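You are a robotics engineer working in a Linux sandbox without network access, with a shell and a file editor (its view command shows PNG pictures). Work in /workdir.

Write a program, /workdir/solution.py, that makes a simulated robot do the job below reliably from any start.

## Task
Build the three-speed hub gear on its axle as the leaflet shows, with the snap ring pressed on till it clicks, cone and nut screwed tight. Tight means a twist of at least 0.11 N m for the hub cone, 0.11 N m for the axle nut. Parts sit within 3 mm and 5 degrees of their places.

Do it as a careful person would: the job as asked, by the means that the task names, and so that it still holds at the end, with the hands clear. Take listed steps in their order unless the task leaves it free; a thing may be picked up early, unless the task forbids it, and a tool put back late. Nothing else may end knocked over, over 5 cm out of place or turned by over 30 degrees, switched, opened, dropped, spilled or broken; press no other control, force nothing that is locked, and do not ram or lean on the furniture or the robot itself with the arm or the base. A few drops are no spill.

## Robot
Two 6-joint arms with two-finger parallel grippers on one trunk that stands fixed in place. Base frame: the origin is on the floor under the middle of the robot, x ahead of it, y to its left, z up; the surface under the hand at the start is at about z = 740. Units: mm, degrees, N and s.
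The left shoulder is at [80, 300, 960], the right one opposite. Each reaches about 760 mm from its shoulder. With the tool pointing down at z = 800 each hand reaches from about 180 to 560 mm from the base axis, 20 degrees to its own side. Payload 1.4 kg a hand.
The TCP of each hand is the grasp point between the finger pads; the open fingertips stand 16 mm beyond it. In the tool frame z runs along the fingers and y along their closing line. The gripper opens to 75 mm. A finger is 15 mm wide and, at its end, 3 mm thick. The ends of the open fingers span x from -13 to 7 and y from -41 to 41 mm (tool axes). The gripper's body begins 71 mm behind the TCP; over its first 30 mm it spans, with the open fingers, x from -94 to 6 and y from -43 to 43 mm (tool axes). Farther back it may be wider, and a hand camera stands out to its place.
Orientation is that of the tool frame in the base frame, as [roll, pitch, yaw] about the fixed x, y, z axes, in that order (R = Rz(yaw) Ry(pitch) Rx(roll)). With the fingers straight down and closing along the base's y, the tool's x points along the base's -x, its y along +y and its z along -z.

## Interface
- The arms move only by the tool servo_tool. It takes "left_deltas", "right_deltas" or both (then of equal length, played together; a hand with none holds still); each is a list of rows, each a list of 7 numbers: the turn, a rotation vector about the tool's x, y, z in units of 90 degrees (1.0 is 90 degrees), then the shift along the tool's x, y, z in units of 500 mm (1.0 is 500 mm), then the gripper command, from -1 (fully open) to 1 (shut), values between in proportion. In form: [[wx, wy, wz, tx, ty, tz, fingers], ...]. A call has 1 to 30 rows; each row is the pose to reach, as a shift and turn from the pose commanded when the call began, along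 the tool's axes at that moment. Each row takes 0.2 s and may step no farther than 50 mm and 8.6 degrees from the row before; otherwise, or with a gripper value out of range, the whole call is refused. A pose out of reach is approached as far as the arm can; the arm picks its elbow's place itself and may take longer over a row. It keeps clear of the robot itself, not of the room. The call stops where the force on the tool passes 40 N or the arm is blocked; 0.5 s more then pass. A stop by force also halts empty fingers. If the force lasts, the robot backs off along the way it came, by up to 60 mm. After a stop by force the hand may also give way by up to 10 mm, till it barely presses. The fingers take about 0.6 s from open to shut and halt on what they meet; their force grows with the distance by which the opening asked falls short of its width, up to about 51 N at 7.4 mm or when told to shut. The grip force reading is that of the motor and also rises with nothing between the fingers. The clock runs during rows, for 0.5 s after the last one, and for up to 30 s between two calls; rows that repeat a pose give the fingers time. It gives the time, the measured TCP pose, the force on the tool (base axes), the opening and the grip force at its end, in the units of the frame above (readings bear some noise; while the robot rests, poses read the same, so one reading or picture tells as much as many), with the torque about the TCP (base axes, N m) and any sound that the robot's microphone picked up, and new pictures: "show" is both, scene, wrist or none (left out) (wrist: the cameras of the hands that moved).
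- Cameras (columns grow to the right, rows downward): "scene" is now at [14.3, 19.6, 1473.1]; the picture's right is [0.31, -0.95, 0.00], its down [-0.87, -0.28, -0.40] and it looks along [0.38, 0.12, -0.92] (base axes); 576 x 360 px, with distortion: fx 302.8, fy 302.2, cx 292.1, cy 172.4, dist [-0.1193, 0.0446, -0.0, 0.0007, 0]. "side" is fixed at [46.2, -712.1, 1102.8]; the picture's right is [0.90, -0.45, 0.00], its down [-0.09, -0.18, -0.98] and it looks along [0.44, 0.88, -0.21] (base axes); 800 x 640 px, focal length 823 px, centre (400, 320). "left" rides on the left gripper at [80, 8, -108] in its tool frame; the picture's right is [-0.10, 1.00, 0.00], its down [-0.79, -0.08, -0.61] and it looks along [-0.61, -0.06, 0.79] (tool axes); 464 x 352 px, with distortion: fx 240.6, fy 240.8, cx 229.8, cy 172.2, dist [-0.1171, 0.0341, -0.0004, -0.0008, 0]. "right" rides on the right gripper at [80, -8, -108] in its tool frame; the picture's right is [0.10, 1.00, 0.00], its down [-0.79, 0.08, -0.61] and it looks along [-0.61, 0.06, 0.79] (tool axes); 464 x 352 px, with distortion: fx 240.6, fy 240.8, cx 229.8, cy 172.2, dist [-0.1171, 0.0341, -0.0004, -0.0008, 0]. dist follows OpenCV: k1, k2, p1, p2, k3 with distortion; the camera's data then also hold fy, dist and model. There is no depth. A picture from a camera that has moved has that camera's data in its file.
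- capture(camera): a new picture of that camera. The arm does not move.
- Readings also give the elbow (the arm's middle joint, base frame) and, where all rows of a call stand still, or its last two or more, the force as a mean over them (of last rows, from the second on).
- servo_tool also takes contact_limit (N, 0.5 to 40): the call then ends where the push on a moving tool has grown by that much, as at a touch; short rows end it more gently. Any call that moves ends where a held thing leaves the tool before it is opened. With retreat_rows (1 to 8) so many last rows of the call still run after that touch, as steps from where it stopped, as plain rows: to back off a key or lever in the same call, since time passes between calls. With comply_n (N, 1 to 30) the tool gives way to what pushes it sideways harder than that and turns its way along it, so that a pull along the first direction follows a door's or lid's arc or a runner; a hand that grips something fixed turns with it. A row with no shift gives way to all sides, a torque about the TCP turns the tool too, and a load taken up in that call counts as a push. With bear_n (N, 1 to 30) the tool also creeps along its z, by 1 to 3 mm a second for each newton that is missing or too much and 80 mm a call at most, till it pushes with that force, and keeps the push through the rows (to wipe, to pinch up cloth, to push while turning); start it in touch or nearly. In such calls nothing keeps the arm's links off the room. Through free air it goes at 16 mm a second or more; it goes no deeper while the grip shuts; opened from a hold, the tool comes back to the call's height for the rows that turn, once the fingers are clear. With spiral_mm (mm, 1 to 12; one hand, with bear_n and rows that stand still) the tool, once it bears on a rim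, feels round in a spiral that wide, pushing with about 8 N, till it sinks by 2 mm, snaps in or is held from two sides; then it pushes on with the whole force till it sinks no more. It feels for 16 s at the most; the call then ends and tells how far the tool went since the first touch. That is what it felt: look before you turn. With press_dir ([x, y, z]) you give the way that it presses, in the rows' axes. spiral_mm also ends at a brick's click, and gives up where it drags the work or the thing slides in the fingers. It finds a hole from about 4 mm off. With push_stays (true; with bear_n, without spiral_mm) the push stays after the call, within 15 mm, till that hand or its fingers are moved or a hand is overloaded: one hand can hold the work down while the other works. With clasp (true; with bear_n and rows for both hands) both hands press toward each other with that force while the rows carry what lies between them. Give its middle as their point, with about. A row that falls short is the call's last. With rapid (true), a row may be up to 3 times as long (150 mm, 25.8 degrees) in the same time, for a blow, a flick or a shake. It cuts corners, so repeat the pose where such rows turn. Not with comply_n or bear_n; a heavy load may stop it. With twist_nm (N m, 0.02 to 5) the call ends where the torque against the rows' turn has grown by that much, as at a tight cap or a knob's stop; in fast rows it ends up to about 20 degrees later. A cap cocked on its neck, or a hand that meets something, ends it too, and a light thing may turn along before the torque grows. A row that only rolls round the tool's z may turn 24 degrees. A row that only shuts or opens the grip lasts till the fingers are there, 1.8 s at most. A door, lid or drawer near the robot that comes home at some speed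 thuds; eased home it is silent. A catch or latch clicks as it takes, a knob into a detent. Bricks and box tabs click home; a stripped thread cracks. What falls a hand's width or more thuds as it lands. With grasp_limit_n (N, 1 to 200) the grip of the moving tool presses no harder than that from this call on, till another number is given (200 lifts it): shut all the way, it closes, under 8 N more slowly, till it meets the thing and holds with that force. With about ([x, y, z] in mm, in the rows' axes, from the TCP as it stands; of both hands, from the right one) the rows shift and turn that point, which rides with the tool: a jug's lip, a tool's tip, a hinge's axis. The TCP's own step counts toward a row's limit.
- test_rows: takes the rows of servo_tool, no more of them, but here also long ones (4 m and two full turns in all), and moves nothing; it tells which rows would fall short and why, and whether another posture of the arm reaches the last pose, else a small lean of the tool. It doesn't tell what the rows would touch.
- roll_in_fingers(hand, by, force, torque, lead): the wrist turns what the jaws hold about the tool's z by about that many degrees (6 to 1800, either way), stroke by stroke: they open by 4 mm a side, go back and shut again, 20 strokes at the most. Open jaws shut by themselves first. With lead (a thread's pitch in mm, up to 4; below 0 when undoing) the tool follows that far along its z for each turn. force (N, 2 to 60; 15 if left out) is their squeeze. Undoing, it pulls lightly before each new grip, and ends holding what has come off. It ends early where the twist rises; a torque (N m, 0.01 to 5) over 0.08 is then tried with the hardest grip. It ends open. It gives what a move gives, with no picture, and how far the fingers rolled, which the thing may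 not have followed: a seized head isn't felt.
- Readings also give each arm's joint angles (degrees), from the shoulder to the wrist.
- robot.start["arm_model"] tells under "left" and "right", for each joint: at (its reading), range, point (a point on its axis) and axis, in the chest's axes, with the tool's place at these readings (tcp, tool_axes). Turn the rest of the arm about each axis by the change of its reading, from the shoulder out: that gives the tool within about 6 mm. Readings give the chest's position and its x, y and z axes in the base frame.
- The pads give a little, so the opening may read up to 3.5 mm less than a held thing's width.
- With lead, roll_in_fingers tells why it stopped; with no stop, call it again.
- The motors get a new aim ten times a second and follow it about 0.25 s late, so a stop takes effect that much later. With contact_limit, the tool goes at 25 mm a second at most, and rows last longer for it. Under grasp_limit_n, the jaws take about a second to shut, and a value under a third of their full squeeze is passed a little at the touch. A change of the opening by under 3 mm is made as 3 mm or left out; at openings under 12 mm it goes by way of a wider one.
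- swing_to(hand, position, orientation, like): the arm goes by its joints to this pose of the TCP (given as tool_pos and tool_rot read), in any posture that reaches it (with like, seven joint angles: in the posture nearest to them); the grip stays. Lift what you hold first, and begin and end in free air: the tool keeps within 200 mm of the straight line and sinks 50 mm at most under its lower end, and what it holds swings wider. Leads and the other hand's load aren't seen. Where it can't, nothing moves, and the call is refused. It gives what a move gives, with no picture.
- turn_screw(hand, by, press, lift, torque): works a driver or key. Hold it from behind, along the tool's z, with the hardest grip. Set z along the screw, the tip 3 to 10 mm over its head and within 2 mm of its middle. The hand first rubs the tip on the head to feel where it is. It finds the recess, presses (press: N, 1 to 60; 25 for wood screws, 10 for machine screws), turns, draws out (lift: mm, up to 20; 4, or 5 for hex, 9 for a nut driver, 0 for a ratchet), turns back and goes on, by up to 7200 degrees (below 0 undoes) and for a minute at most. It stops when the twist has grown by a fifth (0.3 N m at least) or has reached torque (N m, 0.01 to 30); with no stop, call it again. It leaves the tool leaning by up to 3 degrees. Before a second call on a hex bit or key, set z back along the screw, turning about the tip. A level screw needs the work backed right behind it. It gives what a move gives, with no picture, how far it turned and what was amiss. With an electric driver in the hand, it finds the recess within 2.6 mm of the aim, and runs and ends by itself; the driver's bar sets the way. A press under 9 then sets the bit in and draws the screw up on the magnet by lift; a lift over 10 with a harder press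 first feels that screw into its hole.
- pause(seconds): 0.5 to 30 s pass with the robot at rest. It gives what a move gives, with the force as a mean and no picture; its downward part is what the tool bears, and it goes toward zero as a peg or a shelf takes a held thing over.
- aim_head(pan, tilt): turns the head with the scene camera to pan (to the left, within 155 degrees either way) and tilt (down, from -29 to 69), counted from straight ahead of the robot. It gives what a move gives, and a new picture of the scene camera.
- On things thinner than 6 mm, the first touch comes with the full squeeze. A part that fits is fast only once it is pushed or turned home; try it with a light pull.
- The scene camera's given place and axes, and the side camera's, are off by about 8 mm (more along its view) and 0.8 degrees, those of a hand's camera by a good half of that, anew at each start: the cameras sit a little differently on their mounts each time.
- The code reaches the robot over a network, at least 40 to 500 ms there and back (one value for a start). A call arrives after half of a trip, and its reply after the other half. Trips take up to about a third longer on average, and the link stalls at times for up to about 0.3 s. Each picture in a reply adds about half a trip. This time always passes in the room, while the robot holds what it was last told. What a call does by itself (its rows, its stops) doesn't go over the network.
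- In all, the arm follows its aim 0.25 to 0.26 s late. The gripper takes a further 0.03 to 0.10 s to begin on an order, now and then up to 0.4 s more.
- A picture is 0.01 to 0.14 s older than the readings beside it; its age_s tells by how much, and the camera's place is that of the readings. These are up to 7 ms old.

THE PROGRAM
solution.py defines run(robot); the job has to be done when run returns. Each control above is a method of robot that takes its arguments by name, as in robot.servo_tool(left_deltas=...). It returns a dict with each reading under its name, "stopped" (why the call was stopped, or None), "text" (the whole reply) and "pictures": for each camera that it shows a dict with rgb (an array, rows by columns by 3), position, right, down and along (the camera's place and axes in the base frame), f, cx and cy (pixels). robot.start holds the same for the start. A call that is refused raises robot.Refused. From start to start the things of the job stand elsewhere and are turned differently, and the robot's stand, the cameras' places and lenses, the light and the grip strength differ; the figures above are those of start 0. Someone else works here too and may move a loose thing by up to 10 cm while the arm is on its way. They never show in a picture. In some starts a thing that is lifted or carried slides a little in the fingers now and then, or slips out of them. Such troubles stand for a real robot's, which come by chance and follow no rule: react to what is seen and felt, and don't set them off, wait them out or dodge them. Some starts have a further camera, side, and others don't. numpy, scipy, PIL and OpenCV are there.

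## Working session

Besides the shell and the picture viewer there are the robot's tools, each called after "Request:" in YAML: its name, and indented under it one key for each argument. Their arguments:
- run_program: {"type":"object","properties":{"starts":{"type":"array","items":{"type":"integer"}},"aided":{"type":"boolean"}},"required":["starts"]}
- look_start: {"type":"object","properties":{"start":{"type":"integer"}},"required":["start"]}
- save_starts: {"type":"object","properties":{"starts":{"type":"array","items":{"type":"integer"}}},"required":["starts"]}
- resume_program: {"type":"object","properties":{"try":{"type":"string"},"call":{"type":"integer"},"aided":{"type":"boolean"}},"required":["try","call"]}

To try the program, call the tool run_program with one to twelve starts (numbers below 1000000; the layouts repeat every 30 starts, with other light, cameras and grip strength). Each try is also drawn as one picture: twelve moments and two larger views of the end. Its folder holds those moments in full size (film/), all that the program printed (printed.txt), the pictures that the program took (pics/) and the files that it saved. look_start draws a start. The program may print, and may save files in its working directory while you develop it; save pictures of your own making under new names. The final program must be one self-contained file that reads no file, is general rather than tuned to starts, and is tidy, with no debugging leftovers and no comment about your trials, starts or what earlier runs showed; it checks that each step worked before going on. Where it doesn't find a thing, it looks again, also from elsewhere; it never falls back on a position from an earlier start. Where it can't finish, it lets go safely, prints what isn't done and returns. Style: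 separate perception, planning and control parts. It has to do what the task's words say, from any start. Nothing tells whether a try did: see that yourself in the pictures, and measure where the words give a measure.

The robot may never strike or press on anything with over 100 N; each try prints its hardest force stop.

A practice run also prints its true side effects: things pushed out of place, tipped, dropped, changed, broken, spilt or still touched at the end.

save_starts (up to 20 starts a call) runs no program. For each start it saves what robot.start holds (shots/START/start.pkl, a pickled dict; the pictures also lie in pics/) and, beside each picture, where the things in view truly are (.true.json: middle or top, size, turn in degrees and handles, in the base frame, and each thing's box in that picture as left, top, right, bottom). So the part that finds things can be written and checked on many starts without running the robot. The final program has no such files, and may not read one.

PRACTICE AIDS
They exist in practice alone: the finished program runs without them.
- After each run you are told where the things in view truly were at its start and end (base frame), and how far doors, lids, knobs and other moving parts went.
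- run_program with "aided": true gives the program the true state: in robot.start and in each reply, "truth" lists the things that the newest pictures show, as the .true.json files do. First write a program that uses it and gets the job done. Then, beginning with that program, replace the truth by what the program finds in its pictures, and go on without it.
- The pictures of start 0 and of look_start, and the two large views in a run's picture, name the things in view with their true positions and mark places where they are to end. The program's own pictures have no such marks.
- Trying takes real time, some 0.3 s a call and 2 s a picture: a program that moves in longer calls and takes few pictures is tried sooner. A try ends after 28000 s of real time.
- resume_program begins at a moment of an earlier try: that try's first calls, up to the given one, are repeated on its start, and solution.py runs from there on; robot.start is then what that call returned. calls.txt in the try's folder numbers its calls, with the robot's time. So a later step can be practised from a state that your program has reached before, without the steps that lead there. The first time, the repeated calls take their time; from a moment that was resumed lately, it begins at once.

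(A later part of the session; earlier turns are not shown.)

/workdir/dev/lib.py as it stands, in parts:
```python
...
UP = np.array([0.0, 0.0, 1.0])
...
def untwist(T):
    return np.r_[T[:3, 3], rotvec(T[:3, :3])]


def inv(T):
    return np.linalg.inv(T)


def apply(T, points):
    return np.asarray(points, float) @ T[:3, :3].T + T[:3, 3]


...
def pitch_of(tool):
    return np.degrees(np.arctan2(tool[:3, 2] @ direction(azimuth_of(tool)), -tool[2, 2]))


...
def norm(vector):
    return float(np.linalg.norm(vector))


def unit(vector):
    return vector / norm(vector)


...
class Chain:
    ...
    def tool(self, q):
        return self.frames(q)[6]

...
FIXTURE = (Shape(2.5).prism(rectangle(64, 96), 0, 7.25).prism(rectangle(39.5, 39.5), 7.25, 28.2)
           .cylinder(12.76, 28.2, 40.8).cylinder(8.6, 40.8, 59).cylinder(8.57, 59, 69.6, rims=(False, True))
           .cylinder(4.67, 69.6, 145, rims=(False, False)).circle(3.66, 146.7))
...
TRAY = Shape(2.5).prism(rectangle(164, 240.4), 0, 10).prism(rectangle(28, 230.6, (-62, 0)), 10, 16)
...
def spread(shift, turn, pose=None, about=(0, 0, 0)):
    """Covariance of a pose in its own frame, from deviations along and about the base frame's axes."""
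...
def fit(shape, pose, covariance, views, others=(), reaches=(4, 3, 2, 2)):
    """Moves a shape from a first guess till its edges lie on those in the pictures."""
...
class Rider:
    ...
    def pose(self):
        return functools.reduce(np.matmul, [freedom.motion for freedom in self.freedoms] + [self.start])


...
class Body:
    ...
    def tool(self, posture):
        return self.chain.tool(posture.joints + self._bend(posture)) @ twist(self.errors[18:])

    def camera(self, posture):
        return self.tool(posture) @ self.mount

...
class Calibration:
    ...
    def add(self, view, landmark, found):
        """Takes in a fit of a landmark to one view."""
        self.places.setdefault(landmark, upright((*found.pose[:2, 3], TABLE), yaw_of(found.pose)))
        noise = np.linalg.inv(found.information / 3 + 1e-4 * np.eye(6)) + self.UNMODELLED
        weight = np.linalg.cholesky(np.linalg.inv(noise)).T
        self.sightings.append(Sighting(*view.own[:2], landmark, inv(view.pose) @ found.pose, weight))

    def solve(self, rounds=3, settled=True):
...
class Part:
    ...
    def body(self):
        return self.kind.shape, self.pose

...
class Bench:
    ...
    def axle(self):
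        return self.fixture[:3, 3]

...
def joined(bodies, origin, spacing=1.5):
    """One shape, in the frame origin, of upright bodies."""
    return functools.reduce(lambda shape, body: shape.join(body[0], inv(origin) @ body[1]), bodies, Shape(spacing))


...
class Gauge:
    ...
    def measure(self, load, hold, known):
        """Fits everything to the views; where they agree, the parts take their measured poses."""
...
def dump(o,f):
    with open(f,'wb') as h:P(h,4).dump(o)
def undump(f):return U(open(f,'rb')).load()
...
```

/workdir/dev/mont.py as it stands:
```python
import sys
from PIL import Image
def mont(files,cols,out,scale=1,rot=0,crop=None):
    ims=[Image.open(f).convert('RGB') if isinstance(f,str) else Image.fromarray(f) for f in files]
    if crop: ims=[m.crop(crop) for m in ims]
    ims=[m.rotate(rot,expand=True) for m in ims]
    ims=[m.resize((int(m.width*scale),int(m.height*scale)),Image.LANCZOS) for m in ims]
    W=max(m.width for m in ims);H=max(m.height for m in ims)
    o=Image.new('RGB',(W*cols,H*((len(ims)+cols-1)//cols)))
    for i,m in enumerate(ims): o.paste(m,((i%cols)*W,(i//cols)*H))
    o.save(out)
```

View /workdir/runs/056_start1/film.png

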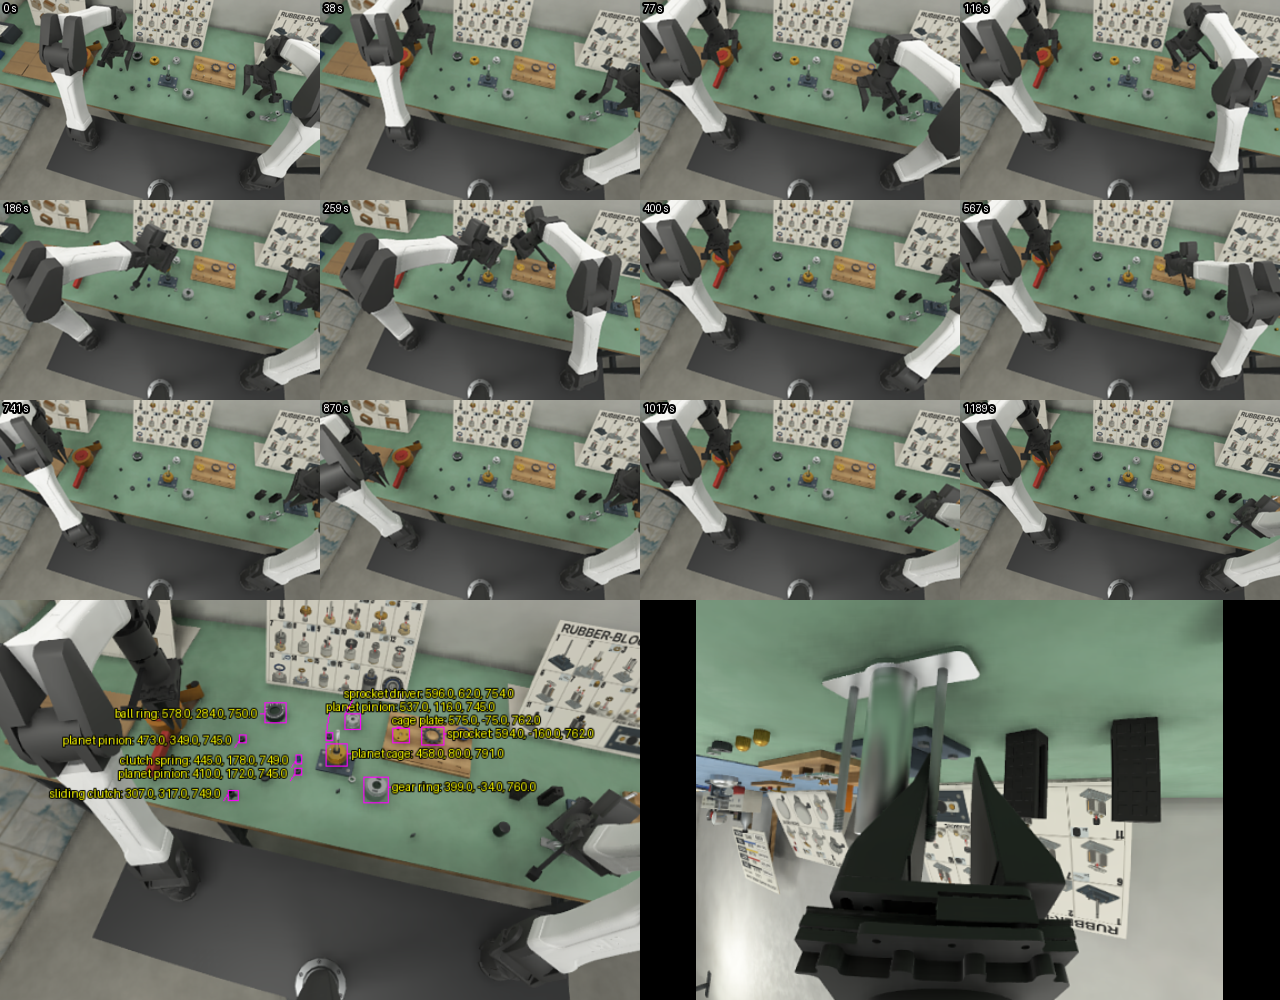

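```bash
cd /workdir; grep -v "lined\|stock" runs/056_start1/log.txt | cut -c1-170 | sed -n '/built3/,$p' | head -40; grep "stock pinion pin" runs/056_start1/log.txt; cd dev; cat sn.py | head -30; rm -f ../pics/a.png; python sn.py ../runs/056_start1 14 18 s=4 w=110
```

```text
checkpoint built3 call 370 t 292
   c370 way pinion pin right 44.0 -8.1 0.3
   c370 turn right -119.8 -0.1 89.9 2
   c378 gripped 46.6 47.2
   c379 turned [ 0.8 -1.6  0.3 -0.  -0.1 -0.1] 178.6
   c384 gripped 46.8 47.2
   c385 turned [ 1.6 -1.4  0.8  0.3  0.8 -0.4] 118.4
[30 c396] locate pinion pin 0.81 [  51.3 -219.8    9.3] tilt [ 0.  -0.1] yaw -1.2 [0.81]
   c396 closing in [ 8.7  0.4 44.5]
[31 c400] locate pinion pin 0.64 [  54.  -220.2    9.1] tilt [ 0.1 -0.2] yaw -1.2 [0.64]
   c400 closing in [-1.6  0.7 16.1]
[32 c403] locate pinion pin 0.85 [  52.  -220.7   11. ] tilt [ 0.1 -0.3] yaw -1.2 [0.85]
   c403 closing in [ 2.6  0.6 -1.4]
[33 c406] locate pinion pin 0.85 [  49.5 -221.1   11.4] tilt [ 0.1 -0.4] yaw -1.2 [0.85]
   c406 closing in [2.7 0.6 0.1]
[34 c409] locate pinion pin 0.78 [  51.8 -221.2    9.7] tilt [ 0.1 -0.3] yaw -1.1 [0.78]
   c409 closing in [-2.4  0.1  2.1]
[35 c412] locate pinion pin 0.86 [  50.3 -220.6   10.9] tilt [ 0.1 -0.4] yaw -1.1 [0.86]
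   c412 closing in [ 0.7 -0.9 -2.3]
   c413 SETBACK the fingers do not get round the pinion pin
checkpoint setback413 call 413 t 325
checkpoint recovered496 call 496 t 394
   c496 way pinion pin right 44.0 -8.3 0.1
[36 c505] locate pinion pin 0.62 [  45.8 -222.2   13.4] tilt [ 0.1 -0.3] yaw -1.0 [0.62]
   c505 closing in [ 5.8 -0.6 41.9]
[37 c510] locate pinion pin 0.38 [  46.8 -221.8   11.5] tilt [ 0.1 -0.3] yaw -1.1 [0.38]
   c510 SETBACK the pinion pin is not where it was
checkpoint setback510 call 510 t 408
checkpoint recovered593 call 593 t 489
   c593 way pinion pin right 44.0 -7.4 -0.9
[38 c602] locate pinion pin 0.18 [ -59.1 -556.4    0.1] tilt [-0. -0.] yaw 0.0 [0.18]
   c602 SETBACK the pinion pin is not where it was
checkpoint setback602 call 602 t 502
checkpoint recovered685 call 685 t 585
   c685 way pinion pin right 44.0 -5.0 -0.9
[39 c694] locate pinion pin 0.47 [ -95.3 -555.7   -1.1] tilt [-0.1 -0.1] yaw -0.0 [0.47]
   c694 closing in [-7.6  6.3 47.9]
[40 c700] locate pinion pin 0.3 [ -95.  -555.8   -1.3] tilt [-0.1 -0.1] yaw -0.0 [0.3]
   c700 SETBACK the pinion pin is not where it was
checkpoint setback700 call 700 t 602
   c593 stock pinion pin 0.2 [ 372.7 -471.9  753.6] False 0.0
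   c685 stock pinion pin 0.1 [ 340.4 -469.3  753.6] False 0.0
# show notes: sn.py rundir n n n ... [s=scale] [w=size] [c=cols] [raw]
from dv import *
o=dict(s='3',w='400',c='4');A=[a for a in sys.argv[2:] if a.isdigit()];o.update(a.split('=') for a in sys.argv[2:] if '=' in a)
ims=[];d=sys.argv[1] if '/' in sys.argv[1] else '../runs/'+sys.argv[1]
for n in map(int,A):
    tag,kind,pose,views,bodies=undump(f'{d}/n{n:03d}.pkl');c=apply(pose,UP*kind.height/2)
    for v in views[-2:] if 'last' not in sys.argv else views[-1:]:
        near=[b for b in bodies if norm((b[1][:3,3]-c)[:2])<45]
        m=draw(v,[] if 'raw' in sys.argv else [(kind.shape,pose)]+near,float(o['s']),c,(int(o['w']),)*2);
        if 'nov' in sys.argv and getattr(v,'novelty',None) is not None:
            ims.append(m);v.rgb=np.uint8(np.dstack([v.novelty]*3)*200);m=draw(v,[(kind.shape,pose)],float(o['s']),c,(int(o['w']),)*2)
        cv2.putText(m,str(n),(3,14),0,.5,(255,255,0));ims.append(m)
mont(ims,int(o['c']),'../pics/a.png')
```

```bash
cd /workdir/dev; rm -f ../pics/a.png; python sn.py ../runs/056_start1 12 14 30 31 33 35 36 37 s=3 w=380 last
```

```text
(no output)
```

View /workdir/pics/a.png

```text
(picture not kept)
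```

```bash
cd /workdir; cat src/40_vision.py src/45_calibration.py
```

```text
# ---------------------------------------------------------------------------
# Perception: fitting models to pictures
# ---------------------------------------------------------------------------

class View:
    """A picture with its lens, the camera's pose and the robot's own parts that stand in it."""

    def __init__(self, picture, pose, blockers=()):
        self.picture, self.rgb = picture, picture["rgb"]
        self.focal = np.array([picture["f"], picture.get("fy", picture["f"])])
        self.centre = np.array([picture["cx"], picture["cy"]])
        self.distortion = np.array(picture.get("dist", [0] * 5), float)
        self.pose = pose
        self.blockers = list(blockers)
        self.slack = 1.0
        self.novelty = self.attention = None

    def image(self):
        """The picture with its noise smoothed and its shadows lifted."""
        return cv2.GaussianBlur(255 * (self.rgb.astype(np.float32) / 255) ** 0.8, (0, 0), 0.6)

    def slopes(self):
        return [cv2.Sobel(self.image, -1, dx, 1 - dx) / 8 * (1 if self.attention is None else self.attention[..., None]) for dx in (1, 0)]

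    def contrast(self):
        return contrast_to_bench(self.rgb)

    def clear(self):
        """The pixels that no part of the robot covers."""
        return ~silhouette(self, self.blockers, 3)

    def attend(self, earlier, bodies):
        """Heeds only the bodies and what has come into the picture since an earlier one from the same place."""
        kernel, now, before = np.ones((3, 3)), np.log(self.image + 25), np.log(earlier.image + 25)
        change = np.maximum(now - cv2.dilate(before, kernel), cv2.erode(before, kernel) - now).max(2)
        self.novelty = np.where(earlier.clear, cv2.morphologyEx(np.clip(change / 0.1 - 0.6, 0, 1), cv2.MORPH_CLOSE, kernel), 0.5)
        heeded = np.maximum(cv2.dilate(np.maximum(self.novelty, ~earlier.clear), np.ones((5, 5))), silhouette(self, bodies, 5))
        self.attention = cv2.blur(np.float32(np.maximum(heeded, 0.15)), (3, 3))

    def pixels(self, points):
        """Pixels of points given in the camera's frame."""
        depth = np.maximum(points[:, 2], 1)
        x, y = np.clip(points[:, 0] / depth, -3, 3), np.clip(points[:, 1] / depth, -3, 3)
        r2 = x * x + y * y
        k1, k2, p1, p2, k3 = self.distortion
        gain = 1 + r2 * (k1 + r2 * (k2 + r2 * k3))
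        return np.c_[x * gain + 2 * p1 * x * y + p2 * (r2 + 2 * x * x),
                     y * gain + p1 * (r2 + 2 * y * y) + 2 * p2 * x * y] * self.focal + self.centre

    def project(self, points):
        return self.pixels(apply(inv(self.pose), np.reshape(points, (-1, 3))))

    def on_level(self, pixels, z):
        """Where the rays through the pixels meet the level z."""
        lens = np.array([[self.focal[0], 0, self.centre[0]], [0, self.focal[1], self.centre[1]], [0, 0, 1]])
        flat = cv2.undistortPoints(np.reshape(pixels, (-1, 1, 2)).astype(float), lens, self.distortion)[:, 0]
        rays = np.c_[flat, np.ones(len(flat))] @ self.pose[:3, :3].T
        return self.pose[:3, 3] + rays * ((z - self.pose[2, 3]) / np.minimum(rays[:, 2:], -1e-3))

    def inside(self, pixels, border=3):
        return ((pixels > border) & (pixels < np.array(self.rgb.shape[1::-1]) - 1 - border)).all(-1)

    def sees(self, points, others, owner=None):
        """Which of the points neither the other bodies nor the hands hide."""
        free = np.ones(len(points), bool)
        for shape, pose in (*others, *(blocker for blocker in self.blockers if blocker[0] is not owner)):
            into = inv(pose)
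            free[free] = ~shape.hides(apply(into, points[free]), apply(into, self.pose[:3, 3]), 0.4)
        return free

    def edges(self, shape, pose, others=()):
        """The shape's visible edge samples: points, pixels, image normals and weights."""
        to_camera = inv(self.pose) @ pose
        eye = inv(to_camera)[:3, 3]
        points, tangents = shape.edges(eye)
        seen = apply(to_camera, points)
        pixels = self.pixels(seen)
        keep = self.inside(pixels) & (seen[:, 2] > 20) & ~shape.hides(points, eye, -0.2)
        keep[keep] = self.sees(apply(pose, points[keep]), others, shape)
        points, pixels = points[keep], pixels[keep]
        along = self.pixels(apply(to_camera, points + 0.5 * tangents[keep])) - pixels
        length = np.linalg.norm(along, axis=1) + 1e-9
        normals = np.c_[-along[:, 1], along[:, 0]] / length[:, None]
        return points, pixels, normals, np.minimum(1, length * shape.spacing)

    def seek(self, pixels, normals, reach):
        """Offset along each normal to the likeliest edge in the picture, and how distinct it is (0 to 1)."""
        steps = np.arange(-reach - 1.5, reach + 1.51, 0.5)
        lines = pixels[:, None] + steps[None, :, None] * normals[:, None]
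        across = np.c_[normals[:, 1], -normals[:, 0]][:, None]
        profile = sum(sample(self.image, lines + side * across) for side in (-0.8, 0, 0.8)) / 3
        slope = cv2.blur(np.linalg.norm(profile[:, 2:] - profile[:, :-2], axis=2), (3, 1))
        if self.attention is not None:
            slope *= sample(self.attention, lines[:, 1:-1])
        left, middle, right, steps = slope[:, :-2], slope[:, 1:-1], slope[:, 2:], steps[2:-2]
        merit = np.sqrt(middle) * ((middle >= left) & (middle > right)) * np.exp(-(steps / reach) ** 2)
        best = np.arange(len(pixels)), merit.argmax(1)
        bend = np.minimum(left[best] - 2 * middle[best] + right[best], -1e-6)
        offsets = steps[best[1]] + np.clip(0.25 * (left[best] - right[best]) / bend, -0.5, 0.5)
        return offsets, np.clip((middle[best] - 3) / 8, 0, 1) * (merit[best] > 0)

    def gradients(self, pose, points, normals):
        """How far edge samples move along their normals when the shape shifts and turns in its own frame."""
        to_camera = inv(self.pose) @ pose
        seen = apply(to_camera, points)
        pixels = self.pixels(seen)
        shift = np.array([((self.pixels(seen + 0.05 * axis) - pixels) * normals).sum(1) / 0.05
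                          for axis in to_camera[:3, :3].T]).T
        return np.c_[shift, np.radians(np.cross(points, shift))]


def sample(image, pixels):
    pixels = pixels.astype(np.float32)
    return cv2.remap(image, pixels[..., 0], pixels[..., 1], cv2.INTER_LINEAR, borderMode=cv2.BORDER_REPLICATE)


Fit = collections.namedtuple("Fit", "pose score samples information")
EDGE_NOISE = 0.8


def spread(shift, turn, pose=None, about=(0, 0, 0)):
    """Covariance of a pose in its own frame, from deviations along and about the base frame's axes."""
    R = np.eye(3) if pose is None else pose[:3, :3].T
    mix = np.zeros((6, 6))
    mix[:3, :3] = mix[3:, 3:] = R
    mix[:3, 3:] = np.radians(np.cross(about, R.T).T)
    return mix @ np.diag(np.r_[np.ones(3) * shift, np.ones(3) * turn] ** 2) @ mix.T


def solve_edges(rows, prior, state, reach):
    """The step that best closes the offsets of edge samples, its information, and how well each sample then agrees."""
    offsets, weights, distinct, J = rows[:, 0], rows[:, 1], rows[:, 2], rows[:, 3:]
    step = np.zeros(J.shape[1])
    for scale in reach / np.array([1, 1.7, 2.4, 3]):
        w = weights * distinct / (1 + ((J @ step - offsets) / scale) ** 2) ** 2 / EDGE_NOISE ** 2
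        information = J.T @ (J * w[:, None])
        step = np.linalg.solve(information + prior, J.T @ (w * offsets) - prior @ state)
    return step, information, distinct * np.exp(-((J @ step - offsets) / 0.9) ** 2)


def fit(shape, pose, covariance, views, others=(), reaches=(4, 3, 2, 2)):
    """Moves a shape from a first guess till its edges lie on those in the pictures."""
    x = np.zeros(6 + 2 * len(views))
    prior = block_diag(np.linalg.inv(covariance), *[np.eye(2) / view.slack ** 2 for view in views])
    for reach in reaches:
        at, rows = pose @ twist(x), []
        for view, shift in zip(views, np.arange(len(x))[6:].reshape(-1, 2)):
            points, pixels, normals, weights = view.edges(shape, at, others)
            if len(points):
                offsets, distinct = view.seek(pixels + x[shift], normals, reach)
                J = np.zeros((len(points), len(x)))
                J[:, :6], J[:, shift] = view.gradients(at, points, normals), normals
                rows.append(np.c_[offsets, weights, distinct, J])
        if sum(map(len, rows)) < 6:
            return Fit(pose, 0.0, 0.0, np.zeros((6, 6)))
        rows = np.concatenate(rows)
        step, information, agree = solve_edges(rows, prior, x, reach)
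        x += step
    return Fit(pose @ twist(x), float(agree @ rows[:, 1] / rows[:, 1].sum()), float(rows[:, 1].sum()), information[:6, :6])


class Freedom:
    """An unknown small motion, with its covariance in a given frame."""

    def __init__(self, pose, covariance):
        self.pose, self.covariance, self.x = pose, covariance, np.zeros(6)

    @property
    def motion(self):
        return self.pose @ twist(self.x) @ inv(self.pose)

    def effect(self, pose):
        """How a pose that rides along moves, in its own frame, with this motion."""
        T = inv(pose) @ self.pose
        R = T[:3, :3]
        return np.block([[R, np.radians(np.cross(T[:3, 3], R.T).T)], [np.zeros((3, 3)), R]])


class Rider:
    """A shape whose pose depends on unknown motions."""

    def __init__(self, shape, pose, *freedoms, screens=True):
        self.shape, self.start, self.freedoms, self.screens = shape, pose, freedoms, screens
        self.score = self.samples = 0.0

    @property
    def pose(self):
        return functools.reduce(np.matmul, [freedom.motion for freedom in self.freedoms] + [self.start])


def adjust(views, errors, riders, reaches=(5, 4, 3, 2, 2)):
    """Fits the errors of the hands (by body) and the riders' freedoms together to the hands' views."""
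    freedoms = list(dict.fromkeys([*errors.values(), *(one for rider in riders for one in rider.freedoms)]))
    prior = block_diag(*[np.linalg.inv(freedom.covariance) for freedom in freedoms])
    for reach in reaches:
        rows, owners = [], []
        for view, (i, rider) in itertools.product([view.update(errors) for view in views], enumerate(riders)):
            others = [(other.shape, other.pose) for other in riders if other is not rider and other.screens]
            points, pixels, normals, weights = view.edges(rider.shape, rider.pose, others)
            if len(points):
                offsets, distinct = view.seek(pixels, normals, reach)
                effects = [((one in rider.freedoms) - (one is errors[view.own.body])) * one.effect(rider.pose) for one in freedoms]
                rows.append(np.c_[offsets, weights, distinct, view.gradients(rider.pose, points, normals) @ np.hstack(effects)])
                owners += [i] * len(points)
        if not rows:
            return
        rows = np.concatenate(rows)
        step, _, agree = solve_edges(rows, prior, np.concatenate([freedom.x for freedom in freedoms]), reach)
        for freedom, change in zip(freedoms, step.reshape(-1, 6)):
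            freedom.x = freedom.x + change
    for i, rider in enumerate(riders):
        weights = rows[:, 1] * np.equal(owners, i)
        rider.samples, rider.score = weights.sum(), agree @ weights / (weights.sum() + 1e-6)
    for view in views:
        view.update(errors)


def merits(view, shape, pose, shifts, others=(), full=None):
    """How well the shape's edges lie on the picture's, for each shift in pixels; fewer edges than full count for less."""
    _, pixels, normals, weights = view.edges(shape, pose, others)
    if len(pixels) < 6:
        return np.zeros(len(shifts))
    few, total = slice(None, None, 1 + len(pixels) // 200), weights.sum()
    pixels, normals, weights = pixels[few], normals[few], weights[few]
    right, down = (sample(slope, pixels + shifts[:, None]) for slope in view.slopes)
    across = np.linalg.norm(right * normals[:, :1] + down * normals[:, 1:], axis=2)
    along = np.linalg.norm(right * normals[:, 1:] - down * normals[:, :1], axis=2)
    merit = ((across - along) / (across + along + 6)) @ weights / weights.sum()
    return merit if full is None else (merit - 0.12) * min(1, total / full)


def match(view, shape, pose, span, others=(), step=1.5, cost=0.0):
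    """The shift in the picture, of span pixels at most, that best lays the shape's edges on the picture's."""
    steps = np.arange(-math.ceil(span / step), math.ceil(span / step) + 1) * step
    shifts = np.stack(np.meshgrid(steps, steps), -1).reshape(-1, 2)
    merit = merits(view, shape, pose, shifts, others) - (cost + 1e-9) * (shifts ** 2).sum(1)
    return shifts[merit.argmax()], float(merit.max())


def seek_resting(shape, poses, views, doubt, others):
    """The one of the poses that, slid along its level by doubt at most, best suits the views."""
    spans = [doubt * view.focal[0] / norm(poses[0][:3, 3] - view.pose[:3, 3]) for view in views]
    matches = [[match(view, shape, pose, span, others) for view, span in zip(views, spans)] for pose in poses]
    best = np.argmax([sum(merit for _, merit in one) for one in matches])
    places = [slid(view, poses[best], shift) for view, (shift, _) in zip(views, matches[best])]
    return np.average(places, 0, [merit ** 4 + 1e-9 for _, merit in matches[best]])


def mark_points(kind, eye):
    """Three points for each degree round a part that look dark from eye if a mark is there, and which of them face it."""
    radius, height, _, phase = kind.marks
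    outward = np.c_[ngon(1, 360, phase), np.zeros(360)]
    if height == kind.height:
        return [(radius + offset) * outward + height * UP for offset in (-1, 0, 1)], np.full(360, unit(eye - height * UP)[2] > 0.22)
    along, toward = np.cross(UP, outward), direction(heading(eye))
    far_walls = radius * outward - GROOVE_WIDTH / 2 * np.sign(along @ toward)[:, None] * along
    return [far_walls + (height + offset) * UP for offset in (-2, 0, 2)], outward @ toward > 0.22


def by_marks(kind, pose, views, others=(), span=180):
    """The pose turned about its axis, by span at most, so that its marks lie on the dark places seen there."""
    inner = np.abs(wrap(np.arange(360))) < kind.marks.width / 2
    around = ~inner & (np.abs(wrap(np.arange(360))) < kind.marks.width / 2 + 12)
    contrast, weight = np.zeros(360), np.zeros(360)
    for view in views:
        points, facing = mark_points(kind, apply(inv(pose), view.pose[:3, 3]))
        points = apply(pose, np.concatenate(points))
        pixels = view.project(points)
        seen = facing & (view.inside(pixels) & view.sees(points + 0.5 * UP, others)).reshape(3, 360).all(0)
        light = np.log(sample(view.image, pixels[None])[0].sum(1) + 30).reshape(3, 360).mean(0)
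        (inside, share), (outside, rest) = ([circular(values, window) for values in (light * seen, seen)] for window in (inner, around))
        trust = (share > 0.8) * (rest > 0.45) / norm(pose[:3, 3] - view.pose[:3, 3])
        contrast += trust * (outside / (rest + 1e-6) - inside / (share + 1e-6))
        weight += trust
    period = round(kind.period)
    merit = contrast.reshape(-1, period).sum(0) / (weight.reshape(-1, period).sum(0) + 1e-3)
    turns = wrap(np.arange(period), period)
    best = np.argmax(np.where(np.abs(turns) <= span, merit, -9))
    near = np.abs(wrap(turns - turns[best], period)) < 8
    top = np.maximum(merit - 0.7 * merit[best], 0) * near
    if merit[best] <= 0:
        return pose, 0.0
    return pose @ upright((0, 0, 0), turns[best] + wrap(turns - turns[best], period) @ top / top.sum()), float(merit[best])


def circular(values, window):
    """The mean of values round a circle under a window, for each turn of the window."""
    return np.fft.irfft(np.fft.rfft(values) * np.fft.rfft(window / window.sum()))


def slid(view, pose, shift):
    """The pose moved along its level so that it appears shifted by so many pixels."""
    return frame(view.on_level(view.project(pose[:3, 3]) + shift, pose[2, 3])[0], pose[:3, :3])


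# ---------------------------------------------------------------------------
# Perception: where the hands and their cameras truly are
# ---------------------------------------------------------------------------

BACKLASH = np.array([0.11, 0.05, 0.04, 0.06, 0.08, 0.07])
Posture = collections.namedtuple("Posture", "joints play")
Posture.__doc__ = "Joint readings, and where (-1 to 1) each motor stands within its backlash."
Stance = collections.namedtuple("Stance", "body posture opening")
Sighting = collections.namedtuple("Sighting", "body posture landmark seen weight")


class HandView(View):
    """A picture by a hand's camera, with the stances of that hand and of the other."""

    def __init__(self, picture, own, other):
        super().__init__(picture, np.eye(4))
        self.own, self.other = own, other
        self.update()

    def update(self, errors=None):
        """Places the camera and the hands by the newest calibration, and by the errors found beyond it."""
        hands = self.own, self.other
        tools = [(errors[hand.body].motion if errors else np.eye(4)) @ hand.body.tool(hand.posture) for hand in hands]
        self.pose = tools[0] @ self.own.body.mount
        self.blockers = [(hand_shape(round(hand.opening), hand is self.other), tool) for hand, tool in zip(hands, tools)]
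        return self


class Body:
    """One arm as it truly is: joint offsets, sag, backlash, and the camera's seat on the hand."""

    EXPECTED = np.array([[0] * 6, [0, 0.1, 0.1, 0.4, 0.4, 0.4], -BACKLASH, [0] * 6], float).ravel()
    DEVIATION = np.array([[1.5, 1.5, 2, 3, 3, 3], [0.01, 0.1, 0.1, 0.4, 0.4, 0.4], [0.04] * 6,
                          [2, 2, 2, 0.5, 0.5, 0.5]]).ravel()

    def __init__(self, chain, mount):
        self.chain = chain
        self.mount = mount
        self.errors = self.EXPECTED.copy()

    def _terms(self, posture):
        return np.array([np.ones(6), self.chain.gravity(posture.joints), posture.play])

    def _bend(self, posture):
        return (self._terms(posture) * self.errors[:18].reshape(3, 6)).sum(0)

    def tool_at(self, joints):
        return self.tool(Posture(joints, np.zeros(6)))

    def tool(self, posture):
        return self.chain.tool(posture.joints + self._bend(posture)) @ twist(self.errors[18:])

    def camera(self, posture):
        return self.tool(posture) @ self.mount

    def joints(self, tool):
        """The joint readings at which the tool truly has this pose, with each joint amid its backlash."""
        true = self.chain.joints(tool @ inv(twist(self.errors[18:])))
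        return true - self._bend(Posture(true - self.errors[:6], np.zeros(6)))

    def sensitivity(self, posture, pose):
        """How a pose that rides with the hand moves, in its own frame, with each error."""
        frames = self.chain.frames(posture.joints + self._bend(posture))
        axes = np.r_[self.chain.axes(frames), frames[6, :3, :3].T]
        pivots = frames[[0, 1, 2, 3, 4, 5, 6, 6, 6], :3, 3]
        R = pose[:3, :3]
        turns = np.c_[np.radians(np.cross(axes, pose[:3, 3] - pivots)) @ R, axes @ R].T
        shifts = np.c_[axes[6:] @ R, np.zeros((3, 3))].T
        return np.hstack([turns[:, :6] * term for term in self._terms(posture)] + [shifts, turns[:, 6:]])

    def find_mount(self, pictures, opening):
        """Fits the camera's seat on the hand to the fingers in its pictures."""
        fingers = finger_outline(opening)
        views = [View(picture, self.mount) for picture in pictures]
        for view in views:
            view.slack = 0.05
        fits = []
        for depth in range(-18, 19, 6):
            guess = frame(self.mount[:3, 2] * depth)
            shift = np.median([match(view, fingers, guess, 33, step=2)[0] for view in views], axis=0)
            guess = shifted(guess, self.mount[:3, :2] @ shift * (norm(self.mount[:3, 3]) + depth) / views[0].focal[0])
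            fits.append(fit(fingers, guess, spread(5, 0.5, about=self.mount[:3, 3]), views, reaches=(8, 6, 4, 3, 2, 2)))
        found = max(fits, key=lambda found: found.score)
        self.mount = inv(found.pose) @ self.mount
        return found.score


class Calibration:
    """Adjusts the arms' errors and the places of landmarks on the table to all sightings."""

    UNMODELLED = np.diag([0.4] * 3 + [0.1] * 3) ** 2

    def __init__(self, bodies):
        self.bodies = bodies
        self.places = {}
        self.sightings = []

    def add(self, view, landmark, found):
        """Takes in a fit of a landmark to one view."""
        self.places.setdefault(landmark, upright((*found.pose[:2, 3], TABLE), yaw_of(found.pose)))
        noise = np.linalg.inv(found.information / 3 + 1e-4 * np.eye(6)) + self.UNMODELLED
        weight = np.linalg.cholesky(np.linalg.inv(noise)).T
        self.sightings.append(Sighting(*view.own[:2], landmark, inv(view.pose) @ found.pose, weight))

    def solve(self, rounds=3, settled=True):
        size, names = len(Body.EXPECTED), list(self.places)
        first = size * len(self.bodies)
        prior = np.r_[np.tile(Body.DEVIATION, len(self.bodies)), np.full(3 * len(names), 100.0)] ** -2
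        for _ in range(rounds):
            state = np.concatenate([body.errors - Body.EXPECTED for body in self.bodies] + [np.zeros(3 * len(names))])
            normal, pull = np.diag(prior), -prior * state
            for body, posture, landmark, seen, weight in self.sightings:
                pose, J = body.camera(posture) @ seen, np.zeros((6, len(prior)))
                J[:, size * self.bodies.index(body) + np.arange(size)] = body.sensitivity(posture, pose)
                J[[0, 1, 5], first + 3 * names.index(landmark) + np.arange(3)] = -1
                misfit, J = weight @ untwist(inv(self.places[landmark]) @ pose), weight @ J
                trust = 1 / (1 + (norm(misfit) / 5) ** 2) if settled else min(1, 3 / max(norm(misfit), 1e-6))
                normal += trust * J.T @ J
                pull -= trust * J.T @ misfit
            step = np.linalg.solve(normal, pull)
            for body, change in zip(self.bodies, step[:first].reshape(-1, size)):
                body.errors += change
            for name, (x, y, yaw) in zip(names, step[first:].reshape(-1, 3)):
                self.places[name] = self.places[name] @ upright((x, y, 0), yaw)
```

```bash
cd /workdir/dev; cat > t13.py <<'E'
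from dv import *
TR={1:(458,80),2:(408,-70),5:(508,-20),6:(508,30)}
for n in TR:
    c,h=undump(f'../runs/056_start{n}/cp_survey.pkl');cal=h.bench.calibration
    keep={}
    old=np.linalg.solve
    def spy(A,b):
        if len(A)>50:keep['N']=A
        return old(A,b)
    np.linalg.solve=spy;cal.solve(1);np.linalg.solve=old
    C=np.linalg.inv(keep['N'])
    print(n,'err',h.bench.axle[:2]-TR[n],'sigma',np.sqrt(np.diag(C))[48:],[(sum(s.body is b and s.landmark is L for s in cal.sightings)) for b in cal.bodies for L in(FIXTURE,TRAY)])
    mis=[norm(s.weight@untwist(inv(cal.places[s.landmark])@s.body.camera(s.posture)@s.seen)) for s in cal.sightings];print('  misfit',np.round(mis,0).astype(int))
    for a in h.arms:
        e=a.body.errors;print('  ',e[:6],e[7:12],e[18:],a.body.mount[:3,3])
E
python t13.py
```

```text
1 err [-18.87  -2.27] sigma [0.63 0.73 0.18 0.46 0.91 0.11] [8, 5, 3, 12]
  misfit [2 9 4 1 3 3 4 4 3 3 5 3 1 1 5 3 1 3 2 2 2 3 2 1 3 3 3 2]
   [ 1.29 -1.2   1.    2.57  2.88 -1.41] [0.12 0.16 0.97 0.51 0.4 ] [ 0.85 -1.01 -2.25 -0.43  0.02  0.01] [  79.67   11.79 -101.67]
   [-0.6  -1.11  1.23  2.56 -1.05 -0.85] [0.06 0.12 0.75 0.76 0.4 ] [ 1.69 -0.24 -3.95 -0.07 -0.14 -0.01] [  75.77   -5.99 -111.66]
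2 err [8.26 4.42] sigma [0.69 1.04 0.21 0.44 1.04 0.16] [5, 6, 6, 8]
  misfit [2 3 3 2 2 1 2 4 3 3 2 3 3 2 3 3 3 3 2 1 3 2 2 3 3]
   [ 0.45 -0.91 -0.53 -0.77  0.3  -0.  ] [0.08 0.07 0.43 0.38 0.4 ] [ 1.11  4.52 -0.14  0.09 -0.25 -0.22] [  80.41    6.33 -109.48]
   [-0.45 -0.36 -0.94 -1.91 -1.76  0.38] [0.05 0.09 0.11 0.6  0.4 ] [ 1.29  0.95 -2.02  0.08 -0.3  -0.04] [  74.21   -6.72 -100.28]
5 err [-2.62  2.5 ] sigma [0.87 1.3  0.24 0.46 1.32 0.17] [6, 3, 6, 13]
  misfit [3 1 1 3 5 2 2 4 3 2 4 5 1 4 4 2 2 2 3 2 3 3 2 2 3 4 2 5]
   [ 0.51 -1.16 -1.56  2.52  0.75 -0.55] [0.22 0.08 0.35 0.45 0.4 ] [ 0.66  4.79 -0.08  0.04 -0.38 -0.24] [  70.45   16.11 -100.29]
   [ 0.03 -0.87 -0.38  0.27 -0.22  0.33] [0.09 0.05 0.18 0.83 0.4 ] [ 2.04  0.63 -2.77 -0.11 -0.14 -0.02] [  76.55  -10.68 -105.36]
6 err [0.9  7.41] sigma [0.73 0.99 0.21 0.47 0.97 0.13] [6, 5, 6, 12]
  misfit [2 2 1 2 2 2 1 3 2 2 3 3 2 1 1 4 3 3 2 2 2 1 2 2 3 3 3 2 3]
   [ 0.89 -0.08 -1.39  1.63 -0.19 -0.73] [0.1  0.08 0.51 0.39 0.4 ] [ 0.83  1.82 -0.64 -0.31 -0.32 -0.11] [  81.52    7.9  -111.52]
   [ 0.7  -0.73 -0.78 -1.2  -0.73 -3.39] [0.1  0.07 0.2  0.61 0.4 ] [ 1.03  0.71 -2.83  0.19 -0.1  -0.13] [  81.42   -5.15 -109.43]
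```

```bash
cd /workdir/dev; cat > t14.py <<'E'
from dv import *
for n in (1,2,5,6):
    F=sorted(glob.glob(f'../runs/056_start{n}/g*.pkl'));F=F[::max(1,len(F)//9)]
    c,h=undump(f'../runs/056_start{n}/cp_survey.pkl');print(n,'pins',[(p.pose[:2,3]-h.bench.axle[:2]).round(1) for p in h.bench.on_tray[:3]])
    for f in F:
        g,a=undump(f);g.measure(*a);v=g.views
        print('  ',f[-7:-4],*[f"{'LR'[int(s.body.chain.base[1]<0)]} p{pitch_of(s.body.tool(s.posture)):3.0f} {g.errors[s.body].x.round(1)}" for s in(v[0].own,v[0].other)],sep=' | ')
E
python t14.py
```

```text
1 pins [array([  60.3, -139.3]), array([  59.5, -179.2]), array([  58.6, -219.2])]
   | 005 | L p 47 [ 3.7 -2.8  0.5  0.3 -0.3 -0. ] | R p 28 [ 1.3  2.2 -1.3  0.1 -0.5  0.2]
   | 006 | L p 48 [ 3.7 -4.4  0.9  0.1 -0.5 -0. ] | R p 28 [ 1.1  1.8 -0.6 -0.1 -0.4  0.3]
   | 007 | L p 48 [ 4.3 -4.2  0.2  0.3 -0.4  0. ] | R p 28 [ 0.9  2.2 -0.9 -0.2 -0.4  0.3]
   | 008 | L p 48 [ 4.3 -4.2  1.4  0.1 -0.6  0. ] | R p 28 [ 1.2  2.  -0.8 -0.1 -0.4  0.2]
   | 009 | L p 48 [ 4.6 -4.6 -1.5  0.3 -0.4 -0.2] | R p 28 [ 1.3  1.3 -0.4 -0.  -0.5  0.2]
   | 010 | L p 48 [ 5.5 -3.5 -1.2  0.3 -0.4 -0.2] | R p 28 [ 1.2  1.3  0.2 -0.  -0.6  0.2]
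   | 011 | L p 48 [ 6.5 -2.6 -1.7  0.3 -0.6 -0.1] | R p 28 [ 1.1  1.5 -0.1 -0.  -0.6  0.2]
   | 019 | L p 43 [ 3.  -4.1  0.4  0.1 -0.5 -0. ] | R p 29 [-2.8  0.5 -2.4 -0.1 -0.1  0.4]
   | 020 | L p 44 [ 4.9 -3.8 -0.9  0.2 -0.5 -0.3] | R p 29 [-2.9  0.3 -2.1 -0.1 -0.2  0.3]
   | 021 | L p 45 [ 5.  -3.6 -1.2  0.3 -0.3 -0.3] | R p 29 [-2.8  0.2 -2.4 -0.1 -0.2  0.4]
   | 022 | L p 45 [ 4.4 -3.4 -1.4  0.3 -0.6 -0.3] | R p 29 [-2.9  0.3 -2.3 -0.1 -0.2  0.3]
   | 026 | R p 44 [ 3.5  4.   0.9  0.  -0.7  0. ] | L p 38 [ 0.3 -1.8 -4.   0.6  0.1 -0.2]
   | 027 | R p 45 [ 4.4  3.9 -0.2 -0.3 -0.7  0.1] | L p 38 [ 0.1 -1.  -4.2  0.7  0.2 -0.2]
   | 028 | R p 44 [ 3.7  3.5 -1.3 -0.3 -0.5  0.2] | L p 38 [ 0.2 -1.1 -4.   0.7  0.1 -0.1]
   | 029 | R p 44 [ 3.8  3.8 -0.  -0.2 -0.7  0.1] | L p 38 [ 0.  -1.4 -3.8  0.7  0.2 -0.1]
2 pins [array([-35.1, -88.4]), array([ -40.6, -128. ]), array([ -46.1, -167.6])]
   | 005 | L p 45 [-2.4  1.  -0.1  0.3 -0.1 -0. ] | R p 38 [-0.4  0.1 -2.2 -0.4  0.2 -0. ]
   | 015 | R p 44 [-1.6  0.7 -1.7 -0.4 -0.6  0. ] | L p 28 [-0.2  0.3 -0.7  0.2 -0.1 -0.1]
   | 025 | R p 44 [-3.  -1.  -2.7 -0.7  0.1  0.2] | L p 38 [-1.7  1.6  0.1  0.2 -0.4 -0.1]
   | 032 | R p 47 [-4.4  1.9 -1.1 -0.2  0.3  0.6] | L p 38 [-2.2  1.4  0.4  0.1 -0.5 -0.1]
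   | 039 | R p 49 [-2.8 -1.1 -2.7 -0.6  0.2  0.4] | L p 38 [-2.6  3.3  0.3  0.2 -0.2 -0.2]
   | 046 | R p 51 [-2.7 -0.6 -1.5 -0.5  0.2  0.4] | L p 38 [-2.3  3.4  0.4  0.  -0.3 -0. ]
   | 053 | R p 53 [-3.1 -0.4 -2.1 -0.4 -0.   0.3] | L p 38 [-2.4  3.2  0.3  0.1 -0.1 -0.1]
   | 060 | R p 51 [-2.3 -0.5 -0.8 -0.6  0.1  0.2] | L p 38 [-2.5  3.5  0.5 -0.  -0.2 -0. ]
   | 070 | R p 43 [-1.1 -1.9 -2.2 -0.4 -0.   0.1] | L p 38 [-2.2  1.3 -0.2  0.2 -0.2 -0.1]
   | 080 | L p 45 [-2.2  4.6  0.3  0.2 -0.1 -0. ] | R p 38 [-2.  -1.3 -1.7 -0.2  0.1  0.2]
   | 090 | L p 37 [-3.3  5.4 -1.8  0.4 -0.3  0. ] | R p 28 [-1.7 -1.5 -2.2 -0.1  0.2  0.2]
5 pins [array([-45.8, -86.2]), array([ -46.6, -126.2]), array([ -47.4, -166.2])]
   | 004 | L p 45 [-1.3  0.4  0.1  0.2 -0.5 -0. ] | R p 38 [ 0.2  0.9 -1.7 -0.1 -0.4 -0. ]
   | 021 | R p 43 [-1.   1.2 -1.9 -0.4 -0.3  0. ] | L p 38 [-3.7  5.9 -2.6  0.5 -0.5  0.1]
   | 036 | R p 34 [-0.2  0.3 -1.8 -0.6 -0.3  0.2] | L p 38 [-3.5  7.1 -2.6  0.4 -0.6  0.2]
   | 052 | L p 37 [-1.2  2.7  2.1  0.5 -0.5 -0.1] | R p 38 [-0.2 -0.7 -2.1 -0.2 -0.1  0.1]
   | 065 | R p 36 [ 0.1  0.5 -2.1 -0.2 -0.5  0.3] | L p 38 [-3.5  6.5 -2.7  0.5 -0.6  0.1]
   | 081 | R p 30 [-0.3  1.  -2.3 -0.5 -0.4  0.2] | L p 38 [-4.9  6.  -5.6  0.6 -0.2 -0.2]
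   | 098 | R p 37 [-0.4 -0.4 -2.6 -0.6 -0.3  0. ] | L p 38 [-4.8  5.6 -4.9  0.6 -0.3 -0.1]
   | 115 | L p 27 [ 1.2 -1.9  4.7  0.3 -0.2 -0. ] | R p 38 [-0.3 -1.9 -3.8 -0.2  0.1  0.2]
   | 130 | R p 19 [ 1.   1.3 -2.1 -0.7  0.1  0.2] | L p 38 [-3.1  6.2 -2.5  0.6 -0.4  0.1]
6 pins [array([ -56. , -101.7]), array([ -58. , -141.7]), array([ -60.1, -181.6])]
   | 004 | L p 46 [-1.5 -0.1 -0.1  0.1 -0.3  0. ] | R p 39 [ 0.1  2.1 -1.3  0.2 -0.3  0.1]
   | 029 | L p 44 [-1.6  1.2  0.1  0.3 -0.2 -0.3] | R p 38 [-0.2  0.3 -0.8 -0.3 -0.2 -0. ]
   | 045 | L p 49 [-1.9  1.6  0.7  0.3 -0.2 -0.2] | R p 38 [-0.8  1.3 -1.3 -0.2 -0.1  0. ]
   | 061 | L p 45 [-1.2  1.8  0.5  0.3 -0.4 -0.2] | R p 28 [-0.7 -0.  -1.2 -0.3 -0.   0.1]
   | 077 | L p 46 [-1.   2.3  0.3  0.5 -0.5 -0.1] | R p 28 [-1.  -0.3 -1.1 -0.3 -0.1  0. ]
   | 096 | L p 44 [-1.   1.4  0.5  0.3 -0.4 -0.2] | R p 38 [-0.6 -0.1 -1.4 -0.3 -0.1  0.1]
   | 126 | L p 36 [-0.6  0.6  1.   0.3 -0.3 -0. ] | R p 38 [ 0.1 -0.8 -2.7 -0.4 -0.2  0.1]
   | 157 | R p 43 [ 1.1  1.1 -1.7 -0.2 -0.   0. ] | L p 38 [-0.4  0.7  0.9  0.2 -0.2 -0.1]
   | 189 | L p 25 [ 0.2 -0.4  0.9  0.2 -0.3 -0.2] | R p 38 [-0.9 -0.2 -2.3 -0.2 -0.2  0.1]
   | 215 | R p 27 [ 0.5  1.7 -0.1 -0.1 -0.3  0.1] | L p 38 [-4.6  3.1 -2.9  0.9 -0.3 -0.1]
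```

```bash
cd /workdir/dev; cat > t15.py <<'E'
from dv import *
out={}
for n in (1,2,5,6):
    F=sorted(glob.glob(f'../runs/056_start{n}/g*.pkl'));F=F[::max(1,len(F)//40)]
    c,h=undump(f'../runs/056_start{n}/cp_survey.pkl');cal=h.bench.calibration;n0=len(cal.sightings)
    for f in F:
        g,a=undump(f)
        if not g.measure(*a):continue
        load=a[0];others=[load.body] if load else []
        stack=joined([p.body for p in g.bench.built],g.bench.fixture,2)
        for v in g.views:
            v.slack=.01;found=fit(stack,g.bench.fixture,spread(2,.5),[v],others,(2,2))
            if found.samples>100 and found.score>.45:
                v.own=v.own._replace(body=h.arms[int(v.own.body.chain.base[1]<0)].body);cal.add(v,FIXTURE,found)
    out[n]=(cal,n0)
dump(out,'/tmp/cal.pkl')
E
python t15.py; cat > t16.py <<'E'
from dv import *
out=undump('/tmp/cal.pkl')
def res(cal,S):
    R=[]
    for s in S:
        cam=s.body.camera(s.posture);P=cal.places[s.landmark];e=untwist(inv(P)@cam@s.seen)
        d=apply(cam@s.seen,UP*70)-apply(P,UP*70);l=unit(apply(P,UP*70)-cam[:3,3])
        R.append([norm(d-l*(d@l)),abs(d@l),norm(e[3:]),norm(s.weight@e)])
    return np.sqrt((np.array(R)**2).mean(0))
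for n,(cal,n0) in out.items():
    S=cal.sightings;print(n,len(S)-n0,'before sweep',res(cal,S[:n0]),'gauges',res(cal,S[n0:]));old=[b.errors.copy() for b in cal.bodies];p=cal.places[FIXTURE][:2,3].copy()
    cal.solve(5);print('      after sweep',res(cal,S[:n0]),'gauges',res(cal,S[n0:]),cal.places[FIXTURE][:2,3]-p)
    for b,o in zip(cal.bodies,old):e=b.errors;print('     ',e[:6],e[7:12],e[18:])
E
python t16.py
```

```text
1 26 before sweep [1.29 2.16 0.73 3.25] gauges [ 2.71  4.22  0.74 10.41]
      after sweep [1.59 2.15 0.66 4.21] gauges [0.82 0.98 0.47 2.85] [0.23 1.68]
      [ 1.33 -0.42 -0.57  3.51  2.13 -1.43] [0.06 0.26 0.89 1.23 0.4 ] [ 1.53 -2.68  1.44  0.14 -0.2   0.09]
      [-0.83 -0.91 -0.32  4.09 -1.43 -1.11] [0.09 0.09 0.69 0.75 0.4 ] [ 1.98  1.9   0.98  0.42 -0.36 -0.12]
2 142 before sweep [0.95 1.94 0.72 2.62] gauges [2.83 2.37 0.62 8.86]
      after sweep [1.74 2.05 0.7  4.09] gauges [0.76 0.5  0.39 2.42] [-1.38  2.98]
      [ 1.15 -1.74  1.96 -1.74  0.38  0.09] [ 0.08 -0.09  0.68  0.72  0.4 ] [ 1.82 -0.24 -0.98 -0.03 -0.07  0.02]
      [ 0.03  0.1  -0.59 -1.89 -1.94  0.13] [0.03 0.01 0.3  1.36 0.4 ] [ 0.61  0.56 -2.94  0.37 -0.58 -0.02]
5 81 before sweep [1.11 2.12 0.89 3.08] gauges [ 4.1   3.32  0.85 12.3 ]
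      after sweep [2.17 2.96 0.88 5.32] gauges [0.83 0.66 0.46 2.96] [-4.01  3.55]
      [ 1.21 -1.25  1.28  1.28  0.69 -0.48] [0.07 0.01 0.63 1.07 0.4 ] [ 0.95 -0.77  0.54 -0.    0.09  0.02]
      [ 0.28 -0.6  -0.19  0.15 -0.75  0.03] [0.07 0.06 0.29 0.24 0.4 ] [ 2.02  2.61 -2.92  0.69 -0.43 -0.12]
6 98 before sweep [0.95 1.86 0.58 2.35] gauges [2.08 1.71 0.6  6.57]
      after sweep [1.69 2.24 0.57 3.72] gauges [0.8  0.61 0.36 2.54] [-0.46 -1.24]
      [ 0.97  0.   -0.12  1.28 -0.45 -0.52] [ 0.07 -0.06  0.43  2.09  0.4 ] [-0.28 -0.87 -1.31 -0.09 -0.32  0.03]
      [ 0.54 -0.76 -0.44 -1.41 -1.09 -3.57] [0.07 0.1  0.38 0.46 0.4 ] [ 0.74  1.05 -1.68  0.67 -0.18 -0.15]
```

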